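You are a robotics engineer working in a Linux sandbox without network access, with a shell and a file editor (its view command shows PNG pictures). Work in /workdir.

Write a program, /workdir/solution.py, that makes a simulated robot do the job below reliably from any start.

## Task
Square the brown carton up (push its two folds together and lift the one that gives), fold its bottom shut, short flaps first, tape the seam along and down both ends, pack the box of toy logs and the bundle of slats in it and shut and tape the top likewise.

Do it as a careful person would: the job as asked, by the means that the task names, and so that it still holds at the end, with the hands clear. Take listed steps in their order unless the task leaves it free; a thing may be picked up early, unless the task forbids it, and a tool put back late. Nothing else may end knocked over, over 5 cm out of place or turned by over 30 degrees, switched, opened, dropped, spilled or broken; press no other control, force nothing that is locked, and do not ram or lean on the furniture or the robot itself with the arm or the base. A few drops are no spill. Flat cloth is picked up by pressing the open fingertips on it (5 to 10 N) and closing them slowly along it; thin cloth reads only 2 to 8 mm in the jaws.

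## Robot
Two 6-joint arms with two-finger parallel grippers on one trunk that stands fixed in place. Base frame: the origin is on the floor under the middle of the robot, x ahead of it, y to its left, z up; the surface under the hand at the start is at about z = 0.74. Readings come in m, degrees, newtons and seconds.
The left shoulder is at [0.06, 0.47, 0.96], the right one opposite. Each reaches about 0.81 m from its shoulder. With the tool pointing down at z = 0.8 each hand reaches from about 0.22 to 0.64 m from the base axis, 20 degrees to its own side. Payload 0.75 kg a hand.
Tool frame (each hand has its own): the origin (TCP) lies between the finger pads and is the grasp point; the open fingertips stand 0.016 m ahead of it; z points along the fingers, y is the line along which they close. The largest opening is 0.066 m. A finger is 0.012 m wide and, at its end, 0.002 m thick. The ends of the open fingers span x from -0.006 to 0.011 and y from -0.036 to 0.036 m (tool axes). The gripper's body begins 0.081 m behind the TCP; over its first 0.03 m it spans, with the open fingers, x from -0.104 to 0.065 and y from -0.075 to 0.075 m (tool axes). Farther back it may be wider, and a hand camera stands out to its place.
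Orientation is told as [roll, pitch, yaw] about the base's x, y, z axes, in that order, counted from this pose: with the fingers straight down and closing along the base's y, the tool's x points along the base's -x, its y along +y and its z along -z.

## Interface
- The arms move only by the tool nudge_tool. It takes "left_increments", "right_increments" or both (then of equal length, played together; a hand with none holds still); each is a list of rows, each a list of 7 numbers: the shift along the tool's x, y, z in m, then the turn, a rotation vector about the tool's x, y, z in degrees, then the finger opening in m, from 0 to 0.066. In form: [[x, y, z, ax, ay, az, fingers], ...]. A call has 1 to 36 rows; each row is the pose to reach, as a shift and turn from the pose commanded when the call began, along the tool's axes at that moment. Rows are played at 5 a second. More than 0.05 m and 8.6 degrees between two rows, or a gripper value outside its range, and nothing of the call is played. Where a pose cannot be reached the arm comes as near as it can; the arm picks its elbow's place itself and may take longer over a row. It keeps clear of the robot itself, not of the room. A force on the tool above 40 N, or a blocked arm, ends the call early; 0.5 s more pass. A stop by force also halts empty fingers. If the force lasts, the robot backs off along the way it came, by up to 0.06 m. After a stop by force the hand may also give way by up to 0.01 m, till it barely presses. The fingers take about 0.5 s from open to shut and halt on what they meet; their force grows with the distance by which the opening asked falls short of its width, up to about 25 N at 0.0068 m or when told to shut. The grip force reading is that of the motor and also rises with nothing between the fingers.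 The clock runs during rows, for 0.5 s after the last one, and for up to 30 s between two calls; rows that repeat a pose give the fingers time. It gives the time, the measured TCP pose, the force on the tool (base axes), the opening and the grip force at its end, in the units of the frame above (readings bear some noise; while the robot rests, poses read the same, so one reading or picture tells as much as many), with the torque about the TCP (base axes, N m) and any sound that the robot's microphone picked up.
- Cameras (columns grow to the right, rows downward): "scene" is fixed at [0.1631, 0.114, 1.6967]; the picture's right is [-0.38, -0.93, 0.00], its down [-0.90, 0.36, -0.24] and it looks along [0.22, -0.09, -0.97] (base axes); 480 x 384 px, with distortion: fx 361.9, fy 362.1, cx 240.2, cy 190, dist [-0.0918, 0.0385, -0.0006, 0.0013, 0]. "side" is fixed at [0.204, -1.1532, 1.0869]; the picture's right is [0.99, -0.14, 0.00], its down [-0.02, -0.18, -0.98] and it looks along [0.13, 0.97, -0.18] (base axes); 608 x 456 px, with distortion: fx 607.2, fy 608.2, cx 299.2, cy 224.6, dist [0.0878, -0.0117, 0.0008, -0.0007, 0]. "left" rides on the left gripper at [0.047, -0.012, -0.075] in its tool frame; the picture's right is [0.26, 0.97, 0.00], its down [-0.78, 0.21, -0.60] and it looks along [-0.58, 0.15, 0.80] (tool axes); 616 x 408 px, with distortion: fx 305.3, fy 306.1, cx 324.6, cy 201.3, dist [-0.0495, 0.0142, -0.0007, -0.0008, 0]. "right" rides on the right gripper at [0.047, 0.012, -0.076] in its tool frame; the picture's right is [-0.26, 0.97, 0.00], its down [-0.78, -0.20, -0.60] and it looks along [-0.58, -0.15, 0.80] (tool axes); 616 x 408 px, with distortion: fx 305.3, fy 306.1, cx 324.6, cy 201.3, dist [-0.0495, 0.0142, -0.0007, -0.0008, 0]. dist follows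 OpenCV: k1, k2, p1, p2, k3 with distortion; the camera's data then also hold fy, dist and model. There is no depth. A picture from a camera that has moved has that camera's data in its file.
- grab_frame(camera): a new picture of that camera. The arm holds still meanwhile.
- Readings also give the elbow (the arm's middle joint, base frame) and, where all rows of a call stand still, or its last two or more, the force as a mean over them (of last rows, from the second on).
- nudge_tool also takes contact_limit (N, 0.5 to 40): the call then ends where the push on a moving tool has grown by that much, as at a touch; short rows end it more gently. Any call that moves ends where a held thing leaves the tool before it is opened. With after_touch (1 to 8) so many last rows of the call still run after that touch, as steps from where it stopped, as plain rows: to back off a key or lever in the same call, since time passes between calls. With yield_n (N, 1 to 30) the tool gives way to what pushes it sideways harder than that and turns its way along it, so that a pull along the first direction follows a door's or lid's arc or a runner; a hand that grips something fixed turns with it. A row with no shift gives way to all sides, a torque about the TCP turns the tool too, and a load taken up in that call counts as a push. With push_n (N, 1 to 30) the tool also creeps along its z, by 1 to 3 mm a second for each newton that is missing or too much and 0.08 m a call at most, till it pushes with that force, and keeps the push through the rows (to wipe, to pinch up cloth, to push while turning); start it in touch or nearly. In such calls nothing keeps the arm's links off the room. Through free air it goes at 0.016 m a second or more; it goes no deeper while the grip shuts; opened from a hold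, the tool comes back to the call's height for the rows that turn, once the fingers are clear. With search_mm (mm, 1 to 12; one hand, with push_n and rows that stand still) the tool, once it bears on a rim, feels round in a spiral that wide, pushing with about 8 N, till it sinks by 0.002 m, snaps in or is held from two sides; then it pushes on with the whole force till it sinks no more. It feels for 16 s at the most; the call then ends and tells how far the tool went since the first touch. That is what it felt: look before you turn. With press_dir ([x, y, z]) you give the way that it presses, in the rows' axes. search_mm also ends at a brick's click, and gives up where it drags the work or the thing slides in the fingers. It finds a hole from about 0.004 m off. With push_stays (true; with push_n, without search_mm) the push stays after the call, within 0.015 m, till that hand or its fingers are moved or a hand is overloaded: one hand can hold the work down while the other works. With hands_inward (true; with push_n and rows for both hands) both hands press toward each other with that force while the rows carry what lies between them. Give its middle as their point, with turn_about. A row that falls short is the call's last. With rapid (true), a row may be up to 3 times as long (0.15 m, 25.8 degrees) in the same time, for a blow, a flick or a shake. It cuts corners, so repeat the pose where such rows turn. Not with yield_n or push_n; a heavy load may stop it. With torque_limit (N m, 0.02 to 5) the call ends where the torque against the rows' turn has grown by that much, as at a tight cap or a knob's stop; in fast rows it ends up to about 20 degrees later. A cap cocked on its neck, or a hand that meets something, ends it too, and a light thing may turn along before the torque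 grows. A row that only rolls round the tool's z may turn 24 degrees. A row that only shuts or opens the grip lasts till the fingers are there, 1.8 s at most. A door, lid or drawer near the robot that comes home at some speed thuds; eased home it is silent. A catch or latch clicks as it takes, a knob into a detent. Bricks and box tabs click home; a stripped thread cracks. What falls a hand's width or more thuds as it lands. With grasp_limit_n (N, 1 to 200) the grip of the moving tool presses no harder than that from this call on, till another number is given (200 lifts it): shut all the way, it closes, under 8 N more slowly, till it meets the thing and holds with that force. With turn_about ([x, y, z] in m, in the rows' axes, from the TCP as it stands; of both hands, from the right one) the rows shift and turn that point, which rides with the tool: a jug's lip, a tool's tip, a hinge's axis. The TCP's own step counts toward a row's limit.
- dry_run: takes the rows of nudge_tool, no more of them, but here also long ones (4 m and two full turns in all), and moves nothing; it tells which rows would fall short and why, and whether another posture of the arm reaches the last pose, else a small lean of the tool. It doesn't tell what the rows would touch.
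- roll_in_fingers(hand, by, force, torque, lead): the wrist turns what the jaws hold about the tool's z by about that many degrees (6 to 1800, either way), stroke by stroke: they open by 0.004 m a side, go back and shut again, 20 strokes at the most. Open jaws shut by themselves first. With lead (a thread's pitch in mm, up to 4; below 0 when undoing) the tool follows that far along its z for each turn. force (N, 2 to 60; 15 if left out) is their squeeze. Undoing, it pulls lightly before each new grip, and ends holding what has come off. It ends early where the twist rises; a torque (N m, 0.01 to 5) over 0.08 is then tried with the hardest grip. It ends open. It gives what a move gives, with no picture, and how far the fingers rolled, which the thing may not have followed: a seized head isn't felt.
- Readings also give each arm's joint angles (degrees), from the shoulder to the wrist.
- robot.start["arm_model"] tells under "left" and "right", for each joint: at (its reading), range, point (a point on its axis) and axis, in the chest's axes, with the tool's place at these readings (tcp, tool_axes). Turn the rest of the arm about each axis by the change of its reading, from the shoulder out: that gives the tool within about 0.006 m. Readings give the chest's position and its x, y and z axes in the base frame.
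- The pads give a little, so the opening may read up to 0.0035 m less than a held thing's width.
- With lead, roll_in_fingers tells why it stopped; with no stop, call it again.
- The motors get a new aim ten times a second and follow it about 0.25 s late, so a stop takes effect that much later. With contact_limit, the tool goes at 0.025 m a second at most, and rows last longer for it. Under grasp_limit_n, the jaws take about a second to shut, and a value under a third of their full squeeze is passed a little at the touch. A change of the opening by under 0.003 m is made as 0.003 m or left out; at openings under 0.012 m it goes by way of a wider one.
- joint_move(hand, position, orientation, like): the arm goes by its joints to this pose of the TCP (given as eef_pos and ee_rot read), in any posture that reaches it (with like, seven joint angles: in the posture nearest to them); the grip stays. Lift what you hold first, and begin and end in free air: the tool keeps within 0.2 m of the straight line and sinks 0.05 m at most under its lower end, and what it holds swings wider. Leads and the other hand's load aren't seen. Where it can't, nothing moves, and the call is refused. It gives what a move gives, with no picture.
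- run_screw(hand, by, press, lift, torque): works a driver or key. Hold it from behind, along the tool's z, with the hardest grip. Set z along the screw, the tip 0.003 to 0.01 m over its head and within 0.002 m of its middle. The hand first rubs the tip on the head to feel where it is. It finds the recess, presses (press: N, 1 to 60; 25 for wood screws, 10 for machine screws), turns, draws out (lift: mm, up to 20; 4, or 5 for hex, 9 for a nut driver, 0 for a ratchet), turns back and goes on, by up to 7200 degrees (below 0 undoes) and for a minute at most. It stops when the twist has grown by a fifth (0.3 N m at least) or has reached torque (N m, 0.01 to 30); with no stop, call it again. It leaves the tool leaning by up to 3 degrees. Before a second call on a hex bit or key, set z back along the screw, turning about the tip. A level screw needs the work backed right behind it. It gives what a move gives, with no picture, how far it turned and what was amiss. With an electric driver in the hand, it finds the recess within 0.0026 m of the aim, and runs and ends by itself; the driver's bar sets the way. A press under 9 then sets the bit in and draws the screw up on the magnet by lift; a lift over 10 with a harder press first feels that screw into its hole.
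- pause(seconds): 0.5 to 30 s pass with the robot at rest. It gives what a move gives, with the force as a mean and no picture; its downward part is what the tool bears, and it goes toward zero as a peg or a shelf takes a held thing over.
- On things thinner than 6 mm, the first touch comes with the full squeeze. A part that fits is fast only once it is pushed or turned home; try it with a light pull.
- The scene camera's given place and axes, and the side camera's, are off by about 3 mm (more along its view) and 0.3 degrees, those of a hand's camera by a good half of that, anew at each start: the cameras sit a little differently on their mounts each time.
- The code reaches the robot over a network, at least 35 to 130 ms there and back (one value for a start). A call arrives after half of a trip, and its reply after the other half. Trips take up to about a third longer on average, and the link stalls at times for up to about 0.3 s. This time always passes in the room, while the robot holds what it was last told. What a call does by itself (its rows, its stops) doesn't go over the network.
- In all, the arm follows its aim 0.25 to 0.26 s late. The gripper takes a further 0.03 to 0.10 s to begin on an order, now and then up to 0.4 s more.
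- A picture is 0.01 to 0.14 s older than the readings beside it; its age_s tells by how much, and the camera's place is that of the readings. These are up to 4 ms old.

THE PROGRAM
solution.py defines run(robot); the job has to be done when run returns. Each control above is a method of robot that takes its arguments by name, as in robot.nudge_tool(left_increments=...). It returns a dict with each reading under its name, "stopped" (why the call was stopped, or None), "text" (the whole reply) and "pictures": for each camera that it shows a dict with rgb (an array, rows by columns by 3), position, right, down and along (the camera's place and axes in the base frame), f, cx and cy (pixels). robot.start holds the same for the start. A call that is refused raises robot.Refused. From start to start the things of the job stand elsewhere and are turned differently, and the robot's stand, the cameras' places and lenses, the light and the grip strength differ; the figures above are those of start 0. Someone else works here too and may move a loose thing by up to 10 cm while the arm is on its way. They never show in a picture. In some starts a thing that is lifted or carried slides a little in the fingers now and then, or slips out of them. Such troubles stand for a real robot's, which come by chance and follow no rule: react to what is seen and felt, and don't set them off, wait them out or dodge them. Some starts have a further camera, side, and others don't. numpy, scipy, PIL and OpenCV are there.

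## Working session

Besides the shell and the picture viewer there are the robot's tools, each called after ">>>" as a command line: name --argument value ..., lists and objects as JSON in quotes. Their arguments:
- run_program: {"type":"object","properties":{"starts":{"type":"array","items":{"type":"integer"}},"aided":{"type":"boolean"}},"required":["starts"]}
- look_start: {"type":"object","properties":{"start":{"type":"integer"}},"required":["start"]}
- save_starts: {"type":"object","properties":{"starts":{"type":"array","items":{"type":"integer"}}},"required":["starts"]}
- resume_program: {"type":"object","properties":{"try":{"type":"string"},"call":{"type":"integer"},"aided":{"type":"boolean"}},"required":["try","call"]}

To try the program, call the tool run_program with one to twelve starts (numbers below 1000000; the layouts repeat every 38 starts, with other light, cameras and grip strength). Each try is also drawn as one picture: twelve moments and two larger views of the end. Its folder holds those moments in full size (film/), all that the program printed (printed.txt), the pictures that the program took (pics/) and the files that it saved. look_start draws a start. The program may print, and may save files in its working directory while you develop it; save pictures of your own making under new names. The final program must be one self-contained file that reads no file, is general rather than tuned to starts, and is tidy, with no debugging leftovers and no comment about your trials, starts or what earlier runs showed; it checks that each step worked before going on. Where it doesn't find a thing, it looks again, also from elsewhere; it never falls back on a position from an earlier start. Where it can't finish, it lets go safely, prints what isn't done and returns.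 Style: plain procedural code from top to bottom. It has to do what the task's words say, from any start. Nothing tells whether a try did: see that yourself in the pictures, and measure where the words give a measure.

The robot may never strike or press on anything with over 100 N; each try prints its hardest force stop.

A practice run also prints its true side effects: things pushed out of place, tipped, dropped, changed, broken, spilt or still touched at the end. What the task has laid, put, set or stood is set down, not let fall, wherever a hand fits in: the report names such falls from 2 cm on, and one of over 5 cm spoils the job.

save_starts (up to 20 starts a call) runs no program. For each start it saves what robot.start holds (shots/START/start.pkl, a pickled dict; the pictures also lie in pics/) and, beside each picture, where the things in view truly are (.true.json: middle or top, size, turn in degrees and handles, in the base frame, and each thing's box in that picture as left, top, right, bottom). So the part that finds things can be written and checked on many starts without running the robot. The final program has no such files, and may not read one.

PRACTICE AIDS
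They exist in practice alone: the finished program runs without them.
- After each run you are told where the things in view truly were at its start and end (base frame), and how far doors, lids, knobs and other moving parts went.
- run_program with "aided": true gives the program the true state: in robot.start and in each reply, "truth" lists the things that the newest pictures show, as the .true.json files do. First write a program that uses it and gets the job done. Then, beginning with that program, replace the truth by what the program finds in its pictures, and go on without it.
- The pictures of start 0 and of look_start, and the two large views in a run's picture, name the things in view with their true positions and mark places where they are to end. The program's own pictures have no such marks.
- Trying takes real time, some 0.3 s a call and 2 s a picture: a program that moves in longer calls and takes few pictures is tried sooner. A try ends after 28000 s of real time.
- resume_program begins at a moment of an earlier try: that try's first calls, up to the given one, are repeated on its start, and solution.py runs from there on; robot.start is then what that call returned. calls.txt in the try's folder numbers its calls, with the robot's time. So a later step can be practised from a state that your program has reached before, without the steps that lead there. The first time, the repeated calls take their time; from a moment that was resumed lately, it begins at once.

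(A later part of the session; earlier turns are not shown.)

```bash
cd /workdir && sed -n 1,345p src/job.py
```

```text
TIP_FRONT, TIP_END, TIP_BACK = (np.array([x, 0, 0.016]) for x in (-0.003, 0.0045, 0.008))
ROLLER = np.array([0.2325, -0.0345, 0])
GUN_WIDTH = 0.022
GUN_MIDDLE = np.array([0.094, 0.018, 0])
GUN_GRIP = (np.array([0.036, 0, -0.011]), aim(0, 55, 180))
GUN_HANGING = (GUN_GRIP[0], turn(Y, -13.5) @ GUN_GRIP[1])
GUN_UPRIGHT = np.array([[0, 0, 1.0], [0, 1, 0], [-1, 0, 0]])
GUN_ALOFT = (0, -8, 85, 0, 70)
QUARTER_TURN = ((42, 30, 0, 45), (132, -40, 0, 45))
FOOT_SLIDE = ([20, 75], [0, 45])
TAPING_PLACES = ((np.array([0.362, -0.15, TABLE]), 135), (np.array([0.395, -0.158, TABLE]), 131))
PACKING_PLACES = ((np.array([0.367, -0.09, TABLE]), 116), (np.array([0.4, -0.08, TABLE]), 114))


def spot(box, along, across=0, height=0):
    """A point given in mm to the left of, behind and above the reference point of a carton (point, heading)."""
    return box[0] + (level(box[1]) * along + level(box[1] - 90) * across + UP * height) / 1000


def inward(h, box):
    return box[1] + 90 - 90 * SIDE[h]


def from_end(h, box, along, across, height, opening=66, dip=45, part=TIP_BACK):
    """A hand that comes from its own end of the carton, its fingertips that many mm from the middle."""
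    return at(spot(box, -SIDE[h] * along, across, height), aim(inward(h, box), dip), part, opening / 1000)


def raised(box, z):
    return np.array([box[0][0], box[0][1], z]), box[1]


def partway(a, b, t):
    return a[0] + (b[0] - a[0]) * t, a[1] + (b[1] - a[1]) * t


def apart(a, b, distance, angle):
    return np.linalg.norm((a[0] - b[0])[:2]) > distance or abs(wrap(a[1] - b[1], 180)) > angle


def get_ready(path):
    """Takes both hands to the start of their paths and makes sure that the carton is still where it was."""
    for h in HANDS:
        jump(h, *path(h))
    box = S["carton"]
    *point, heading = locate([look(camera) for camera in CAMERAS], box.parts, box[1] + np.arange(-30, 31, 10), box)
    if apart((np.array([*point, TABLE]), heading), box, 0.014, 7):
        raise Unfinished("the carton has been moved")


def folding_pose(h, flat, wall, squeeze=0, press=0, gap=0):
    """Where a hand has its fold when the short walls have risen to the given angle.

    The left hand backs its fold near the table. The right fingertips sit in the notch of theirs and press along the
    wall, which keeps the carton's foot from sliding."""
    cos, sin, _ = level(wall)
    slide = np.interp(wall, *FOOT_SLIDE)
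    if h == "left":
        dip = np.interp(wall, [10, 60, 90], [72, 66, 52])
        along, height = 103 + 4 * sin - slide, np.interp(wall, [10, 60, 90], [4, 6, 36])
    else:
        dip = np.interp(wall, [2, 20, 90, 138], [78, 70, 70, 80])
        along, height = 103 + 140 * cos + 3 * sin + slide, 140 * sin + np.interp(wall, [12, 45], [4, 2])
    inwards = SIDE[h] * level(flat[1])
    return (*from_end(h, flat, along + gap, 0, height, 55, dip, TIP_FRONT),
            squeeze * inwards + (h == "right") * press * (cos * inwards - sin * UP))


def squaring_path(h, flat, start=2):
    walls = [wall for wall in (20, 60, 90, 138)[:4 - (h == "left")] if wall > start]
    path = [folding_pose(h, flat, start, gap=13), *(folding_pose(h, flat, wall) for wall in walls)]
    return [shifted(path[0], UP * 0.1), *path]


def can_square(flat, spare):
    """Whether both arms get through squaring up and standing up a carton that lies there."""
    if min(clearance(hand_points(squaring_path(h, flat))) for h in HANDS) < 0.002 * spare:
        return False
    standing = standing_paths((spot(flat, -52), flat[1] + 2))
    return all(reaches(h, path, 1 + spare) for h in HANDS for path in (squaring_path(h, flat), standing[h]))


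def better_place(flat):
    """The nearest free place where the flat carton can be worked on, with room to spare if there is any."""
    middle, shifts = spot(flat, -70), np.arange(-0.12, 0.121, 0.015)
    places = [(middle + [dx, dy, 0] + 0.07 * level(heading), heading) for dx in shifts for dy in shifts for heading in (flat[1], 78, 92, 104)]
    places.sort(key=lambda place: np.linalg.norm(spot(place, -70) - middle) + 0.001 * abs(place[1] - flat[1]))
    outline = block(range(-245, 106, 25), range(-115, 116, 23), [5])
    for spare in (5 + S["misses"], 3, 1.5, 0):
        for goal in places:
            if goal[0][0] > S["work"][0][0] and clearance(goal[0] + outline @ turn(UP, goal[1]).T) > 0 and can_square(goal, spare):
                return goal
    raise Unfinished("there is no room to square the carton up")


def dragging_path(h, flat, goal, heading, dip):
    rows = ((0, 120, 0), (0, 30, 0), *((t, 12, 6) for t in (0, 0.25, 0.5, 0.75, 1)), (1, 120, 0))
    return [pressing(at(spot(partway(flat, goal, t), -70 - SIDE[h] * 100, 0, height), aim(SIDE[h] * heading, dip), TIP_END, 0.0), newtons)
            for t, height, newtons in rows]


def drag_flat(flat, goal):
    """Draws the flat carton over the table with a fingertip of each hand."""
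    paths = {h: first_reachable(h, (dragging_path(h, flat, goal, *slant) for slant in ((68, 66), (58, 52), (45, 78))), 2) for h in HANDS}
    get_ready(paths.get)
    both(lambda h: paths[h][1], step=0.02)
    both(lambda h: paths[h][2:-1], step=0.007)
    both(lambda h: paths[h][-1], step=0.02)


def feel_table(flat):
    """How much higher than assumed each hand finds the table, beside its fold."""
    found = {}
    for height in np.arange(0.007, -0.01, -0.002):
        before = {h: where(h, TIP_BACK)[2] - TABLE for h in HANDS if h not in found}
        poses = {h: folding_pose(h, flat, 2, gap=13) for h in before}
        move(**{h: shifted(pose, UP * (TABLE + height - (pose[0] + pose[1] @ TIP_BACK)[2])) for h, pose in poses.items()})
        now = {h: where(h, TIP_BACK)[2] - TABLE for h in before}
        found.update({h: z for h, z in now.items() if z > max(height + 0.0022, before[h] - 0.0009)})
        if len(found) == 2:
            break
    if len(found) < 2 or max(found.values()) > 0.006:
        raise Unfinished("the fingertips don't find the table beside the folds")
    return found


def open_tube(tube):
    """Pushes the two folds together, lifts the right one and bends the creases over until they stay square."""
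    def fold(*states):
        both(lambda h: [shifted(folding_pose(h, flat, *state), UP * rise[h]) for state in states], step=0.005)
        return np.linalg.norm(where("left", TIP_FRONT) - where("right", TIP_FRONT))
    start = 2 if tube.wall < 12 else tube.wall
    flat, rise = (spot(tube, np.interp(start, *FOOT_SLIDE)), tube[1]), dict(left=0, right=0)
    get_ready(lambda h: squaring_path(h, flat, start))
    both(lambda h: shifted(folding_pose(h, flat, start, gap=13), UP * (0.012 - 0.005 * (h == "right"))), step=0.02)
    if start < 12:
        # Only a push level with the creases opens them; each new attempt pushes at a slightly different height.
        S["misses"] += 1
        rise = feel_table(flat)
        rise["right"] += (0.001, -0.0015, -0.003, 0, -0.0045)[S["misses"] % 5]
        fold((2, 0, 0, 13), (2, 0, 0, 6))
        span = fold((2, 0, 0, -3), (2, 12))
        if span < 0.3415:
            raise Unfinished("a fingertip has ridden over its fold")
        for squeeze in (14, 18):
            given = span - fold((20, squeeze))
            if given > 0.015:
                raise Unfinished("a fingertip has slid off its fold")
            if given > 0.0028:
                break
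        else:
            fold((2, 10), (2, 0, 0, 13))
            raise Unfinished("the folds of the carton don't give")
    else:
        fold((start, 0, 0, 13), (start,), (start, 12 if start < 20 else 4))
    fold(*(state for state in ((20, 15), (30, 10), (45, 5, 4), (60, 3, 8), (75, 2, 12), (90, 2, 12)) if state[0] > start))
    move(left=from_end("left", flat, 145, 0, 170, 66, 45), step=0.02)
    move(right=[folding_pose("right", flat, wall, 0, 12) for wall in (100, 110, 120, 130, 138)], step=0.005)
    move(right=[shifted(folding_pose("right", flat, wall, gap=gap), UP * 0.004)
                for wall, gap in ((138, 0), (125, 4), (110, 8), (90, 12), (75, 15))], step=0.008)
    move(right=shifted(folding_pose("right", flat, 75, gap=30), UP * 0.06), step=0.02)


def clamp_pose(h, box, hold, gap, newtons):
    """The shut left hand is a pivot on its end wall; the open right hand is spun about the carton's long axis."""
    spin, dip, skew, roll = hold
    push = SIDE[h] * newtons * level(box[1])
    if h == "left":
        axes = aim(min(box[1] - 180, -80), np.interp(box[0][2] - TABLE, [0.06, 0.11], [38, 30]), roll)
        return (*at(spot(box, 112 + gap), axes, TIP_END, 0.0), push)
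    axes = turn(level(box[1]), spin) @ aim(box[1] - skew, dip)
    return (*at(spot(box, -109 - gap - 5.5 * abs(np.sin(np.radians(dip)))), axes, TIP_END, OPEN), push)


def carrying_paths(start, goal, clamps, lift, swerve=0, squeeze=13):
    """For each hand: down beside the carton, onto its end wall, up, round and down to the goal, and away."""
    def pose(h, t, gap, newtons=0, height=None):
        point, heading = partway(start, goal, t)
        box = raised((point, heading + swerve * np.sin(np.pi * t)), height or point[2])
        return clamp_pose(h, box, np.dot([1 - t, t], clamps), gap, newtons)
    return {h: [shifted(pose(h, 0, 25), UP * 0.14), pose(h, 0, 25), pose(h, 0, 1), pose(h, 0, -2, squeeze),
                *(pose(h, t, -2, squeeze, lift) for t in np.linspace(0, 1, 13)),
                pose(h, 1, -2, squeeze), pose(h, 1, 1), pose(h, 1, 25), shifted(pose(h, 1, 25), UP * (TABLE + 0.255 - goal[0][2]))]
            for h in HANDS}


def carry(paths):
    """Clamps the carton between its end walls, takes it along the paths and sets it down."""
    get_ready(paths.get)
    both(lambda h: paths[h][1], step=0.02)
    both(lambda h: paths[h][2:4], step=0.005)
    both(lambda h: paths[h][4:-4], step=0.012, swing=5)
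    both(lambda h: paths[h][-4:-1], step=0.006)
    both(lambda h: paths[h][-1], step=0.025)


def standing_paths(tube):
    point, heading = S["work"]
    goal = (spot((point + X * 0.012, heading), 0, 15, 114), heading - 3)
    return carrying_paths(raised(tube, TABLE + 0.089), goal, QUARTER_TURN, TABLE + 0.18, -5)


def square_up():
    """Opens the flat carton into a square tube and stands that on end, bottom up."""
    if find_carton(survey(), INVERTED):
        return True
    tube = seek_carton()
    for name in PARTS:
        note_thing(name, seek(name, find_thing, name))
    if tube.wall > 70:
        return carry(standing_paths((spot(tube, -75 / np.tan(np.radians(tube.wall))), tube[1])))
    goal = tube if tube.wall > 12 or can_square(tube, 2 + S["misses"]) else better_place(tube)
    if apart(goal, tube, 0.01, 3):
        drag_flat(tube, goal)
    else:
        open_tube(tube)


def turn_over():
    """Turns the carton onto its taped bottom."""
    box = seek_carton(INVERTED)
    goal, lying = raised(S["packing"], TABLE + 0.054), find_lying(survey(), box)
    if lying:
        S["carton"] = lying
        return carry(carrying_paths((spot(lying, 0, -30, 74), lying[1]), goal, QUARTER_TURN[::-1], TABLE + 0.18))
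    if taped_share(survey(), raised(box, TABLE + INVERTED / 1000)) < 0.5:
        return bool(seek_carton(UPRIGHT))
    skew = np.clip(0.7 * (box.wall - 90), -10, 3)
    paths = carrying_paths(raised(box, TABLE + 0.111), goal, ((181, -40, skew, -45), (1, 40, skew, 60)), TABLE + 0.195, -6)
    if apart(box, S["work"], 0.04, 15) or not all(reaches(h, paths[h]) for h in HANDS):
        return slide(box, partway(S["work"], S["packing"], 0.2), INVERTED)
    carry(paths)


def slide(box, goal, top):
    """Pushes the standing carton over the table between both hands, which also sets its walls square."""
    height, shear = TABLE + (0.112 if top == INVERTED else 0.06), 90 - box.wall
    for dip, skew in ((42, 0), (52, 0), (52, -15), (52, 15), (62, -25), (62, 25)):
        clamps = (0, dip, shear + skew, 45), (0, 42, -0.3 * shear, 45)
        paths = carrying_paths(raised(box, height), raised(goal, height), clamps, height, squeeze=6 + 0.25 * abs(shear))
        if all(reaches(h, paths[h]) for h in HANDS):
            return carry(paths)
    raise Unfinished("the hands can't reach the ends of the carton")


def astride(h, lid, finger, along, across, height, roll, opening, newtons=0, dip=45):
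    """A hand astride the long flap on its left, placed by its inner (-1) or outer (1) fingertip."""
    part = np.array([0.008 if finger < 0 else 0.002, finger * opening / 2000, 0.016])
    point = spot(lid, -SIDE[h] * along, -SIDE[h] * across, height)
    return pressing(at(point, aim(inward(h, lid), dip, roll), part, opening / 1000), newtons)


def folding_path(h, lid):
    return [from_end(h, lid, 140, 0, 105, 56, 56), from_end(h, lid, 135, 0, 50, 56), astride(h, lid, -1, 135, 34, 50, 0, 66),
            astride(h, lid, -1, 89, 32, -10, 90, 66), astride(h, lid, 1, 62, 34, 2, 90, 66, 14, 74),
            astride(h, lid, 1, 160, 32, 100, 90, 66, 0, 60)]


def fold_short_flaps(lid, depth):
    """Pushes each short flap in with two fingertips, which also keeps the carton square."""
    def path(*rows):
        return lambda h: [pressing(from_end(h, lid, along, 0, z, 56), newtons) for along, z, newtons in rows]
    get_ready(lambda h: folding_path(h, lid))
    both(path((135, 50, 0)), step=0.02)
    both(path((107, 50, 0), (87, 42, 0), (77, 24, 1), (77, 5, 4), (82, -depth, 7)), step=0.006)
    both(path((82, 10, 0), (100, 35, 0), (135, 50, 0)), step=0.012)


def fold_long_flaps(lid):
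    """One finger of each hand keeps a short flap down while the other rolls a long flap over it."""
    def path(finger, *rows):
        return lambda h: [astride(h, lid, finger, *row) for row in rows]
    both(path(-1, (135, 34, 50, 0, 66), (100, 34, 40, 0, 66), (86, 32, 24, 15, 66)), step=0.015)
    both(path(-1, (86, 32, 5, 25, 66, 2), (89, 32, -10, 30, 66, 10), (89, 32, -10, 40, 66, 20)), step=0.006)
    both(path(-1, (89, 32, -8, 55, 66, 22), (89, 32, -7, 65, 66, 22), (89, 32, -6, 75, 62, 22), (89, 32, -6, 90, 52, 22)),
         step=0.003, swing=3)
    for h in HANDS[::-1]:
        move(**{h: path(-1, (89, 32, -6, 90, 52, 4), (91, 32, -1, 90, 52, 2))(h)
                + path(1, (54, 33, 29, 90, 54, 4, 56), (57, 34, 28, 90, 60, 6, 65), (62, 35, 24, 90, 66, 6, 72))(h)}, step=0.003, swing=3)
        if gap(S["cmd"][h], S["at"][h])[0] > 0.018:
            raise Unfinished("a finger has caught on a short flap")
        move(**{h: astride(h, lid, 1, 62, 34, 2, 90, 66, 14, 74)}, step=0.005)
    move(left=[astride("left", lid, 1, 62, 36, 45, 90, 66, 0, 74), astride("left", lid, 1, 70, 36, 75, 90, 66, 0, 65),
               from_end("left", lid, 70, 12, 75, dip=50), from_end("left", lid, 60, 12, 50, dip=50)], step=0.015)
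    move(left=[from_end("left", lid, 58, 10, 25, dip=50), pressing(from_end("left", lid, 58, 3, 2, dip=50), 14)], step=0.006)
    move(right=[astride("right", lid, 1, 62, 34, 30, 90, 66, 0, 74), astride("right", lid, 1, 160, 32, 100, 90, 66, 0, 60)], step=0.015)


def hold_flaps(lid):
    """Presses long flaps that have sprung up down again, with a finger of the left hand on each."""
    path = [from_end("left", lid, along, 0, z, dip=50) for along, z in ((90, 130), (60, 60), (58, 25), (58, 2))]
    get_ready({"left": path, "right": [LOOKOUTS[0]["right"]]}.get)
    move(left=path[1], step=0.015)
    move(left=[path[2], pressing(path[3], 14)], step=0.006)


def gun_pose(lid, along, height, lean, steer=0, yaw=0, across=0):
    """The tool pose for the gun's roller at that place over the seam, its handle leaning ahead by lean degrees."""
    grip, axes = S["gun"]
    gun = turn(UP, lid[1] + 90 + yaw) @ turn(Y, -steer) @ turn(X, lean) @ GUN_UPRIGHT
    return spot(lid, along, across, height) + gun @ (grip - ROLLER), gun @ axes


def handle_pose(gun, grip):
    return gun[0] + turn(UP, gun[1]) @ grip[0], turn(UP, gun[1]) @ grip[1]


def gun_path(gun, grip, tilts=(0,)):
    """Down to the gun's handle; the hand comes in turned, since its wrist must not straighten on the way."""
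    options = []
    for twist, tilt, lead in product(range(-12, 13, 4), tilts, (-20, 20)):
        hold, above = (handle_pose((gun[0], gun[1] + twist + by), (grip[0], turn(Y, tilt) @ grip[1])) for by in (0, lead))
        path = [shifted(above, UP * 0.18), shifted(hold, UP * 0.04), hold]
        q = posture("right", path, 4)
        if q is not None and clearance(hand_points(path), GUN) > 0:
            bend = (follow("right", q, path)[:, 4] - S["offset"]["right"][4]) * np.sign(q[4])
            options.append(((abs(twist) + abs(tilt)) / 3 - min(bend.min(), 10), path))
    if not options:
        raise Unfinished("the right hand can't reach the tape gun's place")
    return min(options, key=lambda option: option[0])[1]


def roll_aloft(*poses):
    """Gets to the first pose by way of a posture in which the wrist is free to roll with the gun in hand."""
    q = posture("right", poses)
    if q is None:
        raise Unfinished("the right hand can't take the tape gun along its way")
    if np.abs(q - S["goal"]["right"])[3:].max() > 90:
        glide("right", np.array([*GUN_ALOFT, S["goal"]["right"][5]]))
        glide("right", np.array([*GUN_ALOFT, q[5]]))
    jump("right", *poses)


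def holds(h, width):
    return abs(S["width"][h] - width) < 0.005


def take_gun():
    """Picks the tape gun up by its handle; after a miss or a slip it looks again."""
    gun = S["places"][GUN]
    for _ in range(5):
        path = gun_path(gun, GUN_GRIP, (0, -7))
        move(right=(None, None, OPEN))
```

```bash
cd /workdir && sed -n 345,690p src/job.py
```

```text
        move(right=(None, None, OPEN))
        roll_aloft(*path)
        gun, expected = find_thing([look("right"), look("scene")], GUN), gun
        if gun is None:
            break
        if apart(gun, expected, 0.02, 10):
            continue
        S["gun_home"], path = S["gun_home"] or gun, gun_path(gun, GUN_GRIP, (0, -7))
        roll_aloft(*path)
        try:
            move(right=path[1:], step=0.014)
            move(right=[(*path[2], 0.0)] * 4)
            if holds("right", GUN_WIDTH):
                S["gun"], S["load"]["right"] = GUN_HANGING, GUN_GRIP[1].T @ (GUN_MIDDLE - GUN_GRIP[0])
                move(right=[path[1], path[0], shifted(path[0], UP * 0.1)], step=0.014)
        except Unfinished as trouble:
            print(f"Trouble with the tape gun: {trouble}")
        if holds("right", GUN_WIDTH):
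            return
        S["load"]["right"] = None
        move(right=[(None, None, OPEN)] * 3 + [shifted(S["cmd"]["right"], UP * 0.04), path[0]], step=0.014)
        swing_to("right", S["goal"]["right"])
    raise Unfinished("the tape gun can't be picked up")


def note_grip():
    """Sees from outside how the gun sits in the fingers; tells whether it sits well enough to tape with."""
    def grip(along, aside, deep, pivot, pry):
        return GUN_HANGING[0] + [along, aside, deep], turn(Y, pivot) @ turn(UP, -pry) @ GUN_HANGING[1]

    def build(*values):
        point, axes = grip(*values)
        axes = S["at"]["right"][1] @ axes.T
        return placed([*GUN_PARTS, ("card", drum(*ROLLER[:2] * 1000, 13, (-24, 24)))], S["at"]["right"][0] - axes @ point, axes)
    if not holds("right", GUN_WIDTH):
        raise Unfinished("the tape gun is no longer held")
    slip = fit([look("scene"), look("left")], build, [(0, 0, 0, pivot, 0) for pivot in (0, -8, 8)],
               [0.005, 0.002, 0.003, 3, 2], [0.008, 0.002, 0.003, 5, 1])
    S["gun"] = grip(*slip)
    return np.all(np.abs(slip) < [0.018, 0.01, 0.013, 10, 10])


def lay_gun_down():
    """Puts the gun back where it lay; held level, it hangs with its handle against the palm."""
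    path = gun_path(S["gun_home"], (S["gun"][0], GUN_HANGING[1]))
    roll_aloft(shifted(path[0], UP * 0.1), *path)
    move(right=path[:2], step=0.016)
    move(right=shifted(path[2], UP * 0.002), step=0.005)
    S["load"]["right"], S["gun"] = None, GUN_HANGING
    move(right=[(*path[2], OPEN)] * 3 + path[1::-1], step=0.016)
    roll_aloft(LOOKOUTS[0]["right"])


def side_hold(lid, height):
    return at(spot(lid, 35, 56, height), aim(lid[1] + 132, 50), TIP_BACK, 0.0)


def at_end(lid, end, along, height):
    """The row for the roller at the right (-1) or left (1) end wall, the gun as level as the table or the robot's deck allows."""
    z = lid[0][2] + height / 1000 - TABLE
    if end < 0:
        return -along, height, -np.interp(z, [0.054, 0.085], [56, 64]), 0, 0
    return along, height, np.interp(z, [0.054, 0.09], [71, 79]), 14, 10


def taping_path(lid):
    rows = [(-175, 60, -25), at_end(lid, -1, 145, -38), at_end(lid, -1, 104, -5), (-100, 22, -10), (100, 0, -10),
            at_end(lid, 1, 130, -8), at_end(lid, 1, 104, -38)]
    return [gun_pose(lid, *row) for row in rows]


def can_tape(lid, spare):
    """Whether the right arm gets along the seam without stretching so far that it gives way."""
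    path = taping_path(lid)
    return reaches("right", path, spare) and min(inverse("right", *pose, np.zeros(6))[2] for pose in path) > 31 + 3.5 * spare


def roll_tape(lid, *rows, step=0.005):
    """Takes the gun through rows as for gun_pose; tells in mm how far along and how high its roller has got."""
    S["heard"] = ""
    move(right=[gun_pose(lid, *row) for row in rows], step=step, swing=3)
    if S["width"]["right"] < GUN_WIDTH - 0.005:
        raise Unfinished("the tape gun is no longer held")
    point = where("right", S["gun"][1].T @ (ROLLER - S["gun"][0])) - lid[0]
    return 1000 * point @ level(lid[1]), 1000 * point[2]


def tape_end(lid, end, heights):
    """Presses the tape onto an end wall at these heights, each time till it takes or the handle pries the fingers apart."""
    wall = 126
    for height in heights:
        roll_tape(lid, at_end(lid, end, wall + 2, height))
        width = S["width"]["right"]
        for along in np.arange(wall - 5, 92, -2.5):
            wall = end * roll_tape(lid, at_end(lid, end, along, height))[0]
            if "rip" in S["heard"] or wall - along > 11.5 or S["width"]["right"] > width + 0.0005:
                break
        roll_tape(lid, at_end(lid, end, wall + 2, height))
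    return wall


def tape_seam(lid):
    """Lays tape up the right end, along the seam and down the left end, and cuts it there."""
    roll_aloft(*taping_path(lid))
    if not note_grip():
        raise Unfinished("the tape gun has slid in the fingers")
    roll_tape(lid, (-160, 10, -40), at_end(lid, -1, 145, -38), step=0.015)
    wall = tape_end(lid, -1, (-37, -21, -2))
    roll_tape(lid, (-wall - 2, 20, -55), (-112, 24, -30))
    for along in (-101, -94, -87, -80):
        if roll_tape(lid, (along - 8, 24, -10), (along, 20, -10), (along, -1, -10, 0, 0, -3))[1] > 6:
            break
    else:
        raise Unfinished("the roller finds no hold on the flaps")
    for along in (-70, -5):
        if roll_tape(lid, (along, -2, -10, 0, 0, -5))[0] < along - 12:
            raise Unfinished("the roller has got stuck")
    move(left=[from_end("left", lid, 60, 0, 30), from_end("left", lid, 80, 30, 40, 0), side_hold(lid, 40)], step=0.012, swing=5)
    move(left=side_hold(lid, -20), step=0.006)
    roll_tape(lid, (97, -2, -10, 0, 0, -6))
    roll_tape(lid, (108, 16, -5), (126, 12, 5), (130, 0, 30), at_end(lid, 1, 130, -8))
    wall = tape_end(lid, 1, (-5, -21, -35))
    roll_tape(lid, (wall, -38, 45), (wall - 8, -41, 28))
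    roll_tape(lid, (135, -38, 22), (140, 50, 15), step=0.01)
    move(right=[gun_pose(lid, 60, 80, 0), gun_pose(lid, -170, 90, -20)], step=0.025)
    note_grip()
    move(left=[side_hold(lid, 40), from_end("left", lid, 170, 0, 120, 66, 50)], step=0.02)


def is_taped(lid, depth):
    """Whether tape runs along the whole seam and that many mm down both ends, as seen from close by."""
    views = list(survey())
    for h in HANDS:
        poses = (from_end(h, lid, along, 0, 10, 66, dip) for along, dip in ((215, 62), (200, 72), (185, 80), (175, 62), (165, 45)))
        path = first_reachable(h, ([shifted(pose, UP * 0.08), pose] for pose in poses), 2)
        jump(h, *path)
        move(**{h: path[1]})
        views.append(look(h))
        move(**{h: path[0]})
        if tape_contrast(views[-1], lid, [(-110 * SIDE[h], -down) for down in range(8, depth, 6)]).min() < 0.2:
            return False
    return taped_share(views, lid) > 0.95


def close_side(top):
    """Folds the upper flaps shut, the short ones first, and tapes their seam."""
    box = seek_carton(top)
    lid = raised(box, TABLE + top / 1000)
    if looks_shut(survey()[2], lid) and is_taped(lid, 33 if S["strips"].count(top) < 3 else 15):
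        return True
    if apart(box, S["work"], 0.02, 8) or box.wall < 76 or not (can_tape(lid, 3) and reaches("right", folding_path("right", lid), 3)):
        return slide(box, S["work"], top)
    note_thing(GUN, seek(GUN, find_thing, GUN))
    if box.flaps[:2].min() < 30:
        fold_short_flaps(lid, 12 if top == INVERTED else 3)
        fold_long_flaps(lid)
    else:
        hold_flaps(lid)
    jump("right", LOOKOUTS[0]["right"])
    views = [look("scene"), look("right")]
    lid = raised(find_carton(views, top) or box, lid[0][2] + 0.002)
    if not looks_shut(views[1], lid):
        raise Unfinished("the long flaps aren't down")
    if not can_tape(lid, 1):
        raise Unfinished("the carton has drifted out of the tape gun's reach")
    take_gun()
    tape_seam(lid)
    S["strips"].append(top)
    lay_gun_down()


def put_gun_back():
    """Makes sure that the tape gun lies where it was taken from."""
    if S["gun_home"] and apart(note_thing(GUN, seek(GUN, find_thing, GUN)), S["gun_home"], 0.03, 15):
        take_gun()
        return lay_gun_down()
    S["gun_home"] = None
    return True


def splay_flaps():
    """Bends the two long flaps outwards, so that a hand fits between them."""
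    def pose(h, angle, radius=56, newtons=0):
        sin, cos = np.sin(np.radians(angle)), np.cos(np.radians(angle))
        return (*from_end(h, lid, 0, -SIDE[h] * (72 + radius * sin - 5 * cos), radius * cos + 4 * sin, 0, 56, TIP_END),
                -SIDE[h] * newtons * level(lid[1] - 90))
    box = seek_carton(UPRIGHT)
    if box.flaps[:2].max() < -8:
        return True
    if apart(box, S["packing"], 0.03, 12):
        return slide(box, S["packing"], UPRIGHT)
    lid = raised(box, TABLE + UPRIGHT / 1000)
    get_ready(lambda h: [from_end(h, lid, 150, -SIDE[h] * 50, 150, 0, 56), pose(h, -20, 110), pose(h, 45)])
    both(lambda h: [from_end(h, lid, 0, -SIDE[h] * 50, z, 0, 56, TIP_END) for z in (110, 54)], step=0.015)
    both(lambda h: [pose(h, 0), *(pose(h, angle, 56, 4) for angle in (15, 30, 47))], step=0.005)
    both(lambda h: [pose(h, angle) for angle in (25, -5)], step=0.01)
    both(lambda h: [from_end(h, lid, along, -SIDE[h] * 60, z, 0, 56, TIP_END) for along, z in ((0, 110), (190, 160))], step=0.02)


def picking_path(name, thing, way_in):
    """The left hand's poses above one of the goods, in front of it and on it, or None where it can't get there."""
    options = []
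    for heading in (thing[1], thing[1] + 180):
        hold = at(raised(thing, TABLE + SIZES[name][2] - 0.014)[0] + level(heading) * 0.004, aim(heading, 59), TIP_END)
        above = shifted(hold, UP * 0.18 - 0.05 * unit(hold[0] - shoulder("left")))
        path = [above, shifted(hold, -0.11 * hold[1][:, 2]), hold, shifted(hold, UP * 0.05), above]
        room = clearance(hand_points(path), name)
        if room > 0 and reaches("left", path + way_in):
            options.append((gap(hold, way_in[-1])[1] - 4000 * min(room, 0.02), path))
    return min(options, key=lambda option: option[0])[1] if options else None


def drag_goods(name, thing, way_in):
    """Draws one of the goods over the table with a fingertip, to where the left hand can take it."""
    def pose(point, height, newtons=0):
        return pressing(at(point + UP * height, aim(heading_of(point - shoulder("left")) - 18, 47), TIP_END, 0.0), newtons)

    def merit(goal):
        outline = np.array([spot(goal, along * SIZES[name][0], 0, -10) for along in range(-500, 501, 100)])
        free = clearance(outline, name) > SIZES[name][1] / 2 + 0.005
        return 2 * free + (picking_path(name, goal, way_in) is not None) - np.linalg.norm(goal[0] - top[0])
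    top = raised(thing, TABLE + SIZES[name][2])
    goals = [(np.array([x, y, top[0][2]]), thing[1]) for x in (0.36, 0.41, 0.46, 0.51) for y in (0.13, 0.17)]
    way = max((goal for goal in goals if apart(goal, top, 0.03, 90)), key=merit)[0] - top[0]
    start = top[0] - 0.007 * unit(way)
    end = start + unit(way) * min(np.linalg.norm(way), 0.12)
    above = pose(start - 0.05 * unit(start - shoulder("left")), 0.16)
    jump("left", above, pose(start, 0), pose(end, 0))
    move(left=pose(start, 0.02), step=0.02)
    move(left=[pose(start, 0, 5), pose(end, 0, 5)], step=0.006)
    move(left=pose(end, 0.2), step=0.02)


def pack(name, floor):
    """Takes one of the goods from the table and sets it down in the carton, on what lies there that many mm high."""
    box = seek_carton(UPRIGHT)
    if seen_inside(survey(), box, name):
        S["packed"].append(name)
        S["things"].pop(name)
        return True
    if apart(box, S["packing"], 0.03, 12):
        return slide(box, S["packing"], UPRIGHT)
    rest = floor + SIZES[name][2] * 1000 - 14
    way_in = [from_end("left", box, along, 0, z, 0, 59, TIP_END) for along, z in
              ((110, 215), (30, 205), (-24, 140), (-24, rest + 25), (-24, rest))]
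    S["things"]["carton"] = [(spot(box, 0, 0, height), turn(UP, box[1]), np.array(size))
                             for height, size in ((82, (0.22, 0.15, 0.164)), (145, (0.21, 0.185, 0.035)))]
    goods = {key: note_thing(key, seek(key, find_thing, key)) for key in SIZES if key not in S["packed"]}
    path = picking_path(name, goods[name], way_in)
    if path is None:
        return drag_goods(name, goods[name], way_in)
    jump("left", (*path[0], OPEN), *path, *way_in)
    move(left=path[1])
    seen = find_thing([look("left"), look("scene")], name)
    if seen is None or apart(seen, goods[name], 0.015, 8):
        raise Unfinished(f"the {name} has been moved")
    path = picking_path(name, seen, way_in) or path
    move(left=between(path[1], path[2], 0.6), step=0.02)
    move(left=path[2], step=0.008)
    move(left=[(*path[2], 0.0)] * 4)
    width = S["width"]["left"]
    S["way_back"] = path[::-1][:3]
    if width < SIZES[name][2] - 0.005:
        raise Unfinished(f"the fingers have missed the {name}")
    move(left=[*path[3:], *way_in[:2]], step=0.02, swing=6)
    if not holds("left", width):
        raise Unfinished(f"the {name} has slipped")
    move(left=way_in[2:4], step=0.012, swing=3)
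    move(left=shifted(way_in[-1], -UP * 0.003), step=0.006)
    S["way_back"], loose = None, min(width + 0.017, OPEN)
    move(left=[(*way_in[-1][:2], loose)] * 3 + [(*pose[:2], loose) for pose in way_in[-2::-1]], step=0.016, swing=4)


def get_bearings():
    """Calibrates arms and cameras and chooses the places for taping and packing, as near as the table's edge allows."""
    calibrate()
    note_casts(survey())
    far = ramp(table_front(survey()), 0.265, 0.3)
    S.update(work=partway(*TAPING_PLACES, far), packing=partway(*PACKING_PLACES, far), gun=GUN_HANGING, gun_home=None, strips=[], misses=0)
    return True


def lift_clear(h):
    """Draws a hand back and up, as far as the arm allows."""
    p, axes = S["cmd"][h]
    back = (p - 0.015 * axes[:, 2] * [1, 1, 0] + 0.015 * UP, axes)
    for height, pull in ((1.06, 0), (1.06, 0.05), (1.0, 0.05), (1.0, 0.1), (0.95, 0.1)):
        up = shifted(back, UP * max(height - back[0][2], 0) + pull * unit((shoulder(h) - p) * [1, 1, 0]))
        if follow(h, S["goal"][h], [S["cmd"][h], back, up]) is not None:
            return move(**{h: [back, up]}, step=0.015)


def let_go():
    """After a trouble: puts back what the hands hold and takes them clear of the work."""
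    for h in HANDS[::-1]:
        lift_clear(h)
    if S["load"]["right"] is not None and S["width"]["right"] > 0.01:
        jump("left", LOOKOUTS[0]["left"])
        lay_gun_down()
    if S["way_back"] and S["width"]["left"] > 0.01:
        jump("left", *S["way_back"])
        move(left=[*S["way_back"], *[(None, None, OPEN)] * 3, *S["way_back"][::-1]], step=0.012)
    S["load"]["right"] = S["way_back"] = None


def achieve(step, *args):
    """Repeats a step, which looks first and then acts, until it finds that there is nothing left to do."""
    for _ in range(12):
        try:
            if step(*args):
                return True
        except (Unfinished, S["robot"].Refused) as trouble:
            print(f"Trouble: {trouble}")
            for _ in range(3):
                try:
                    let_go()
                    break
                except (Unfinished, S["robot"].Refused) as trouble:
                    print(f"Trouble while letting go: {trouble}")
    return False


STEPS = (("calibrating", get_bearings),
         ("squaring the carton up", square_up),
         ("shutting and taping its bottom", close_side, INVERTED),
         ("putting the tape gun down", put_gun_back),
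         ("turning the carton over", turn_over),
         ("spreading its top flaps", splay_flaps),
         ("packing the toy logs", pack, LOGS, 8),
         ("packing the slats", pack, SLATS, 50),
         ("shutting and taping its top", close_side, UPRIGHT),
         ("putting the tape gun back", put_gun_back))


def run(robot):
    begin(robot)
    for k, (_, step, *args) in enumerate(STEPS):
        if not achieve(step, *args):
            print("Not done:", ", ".join(words for words, *_ in STEPS[k:]))
            return
    print("The carton is packed, shut and taped.")
```

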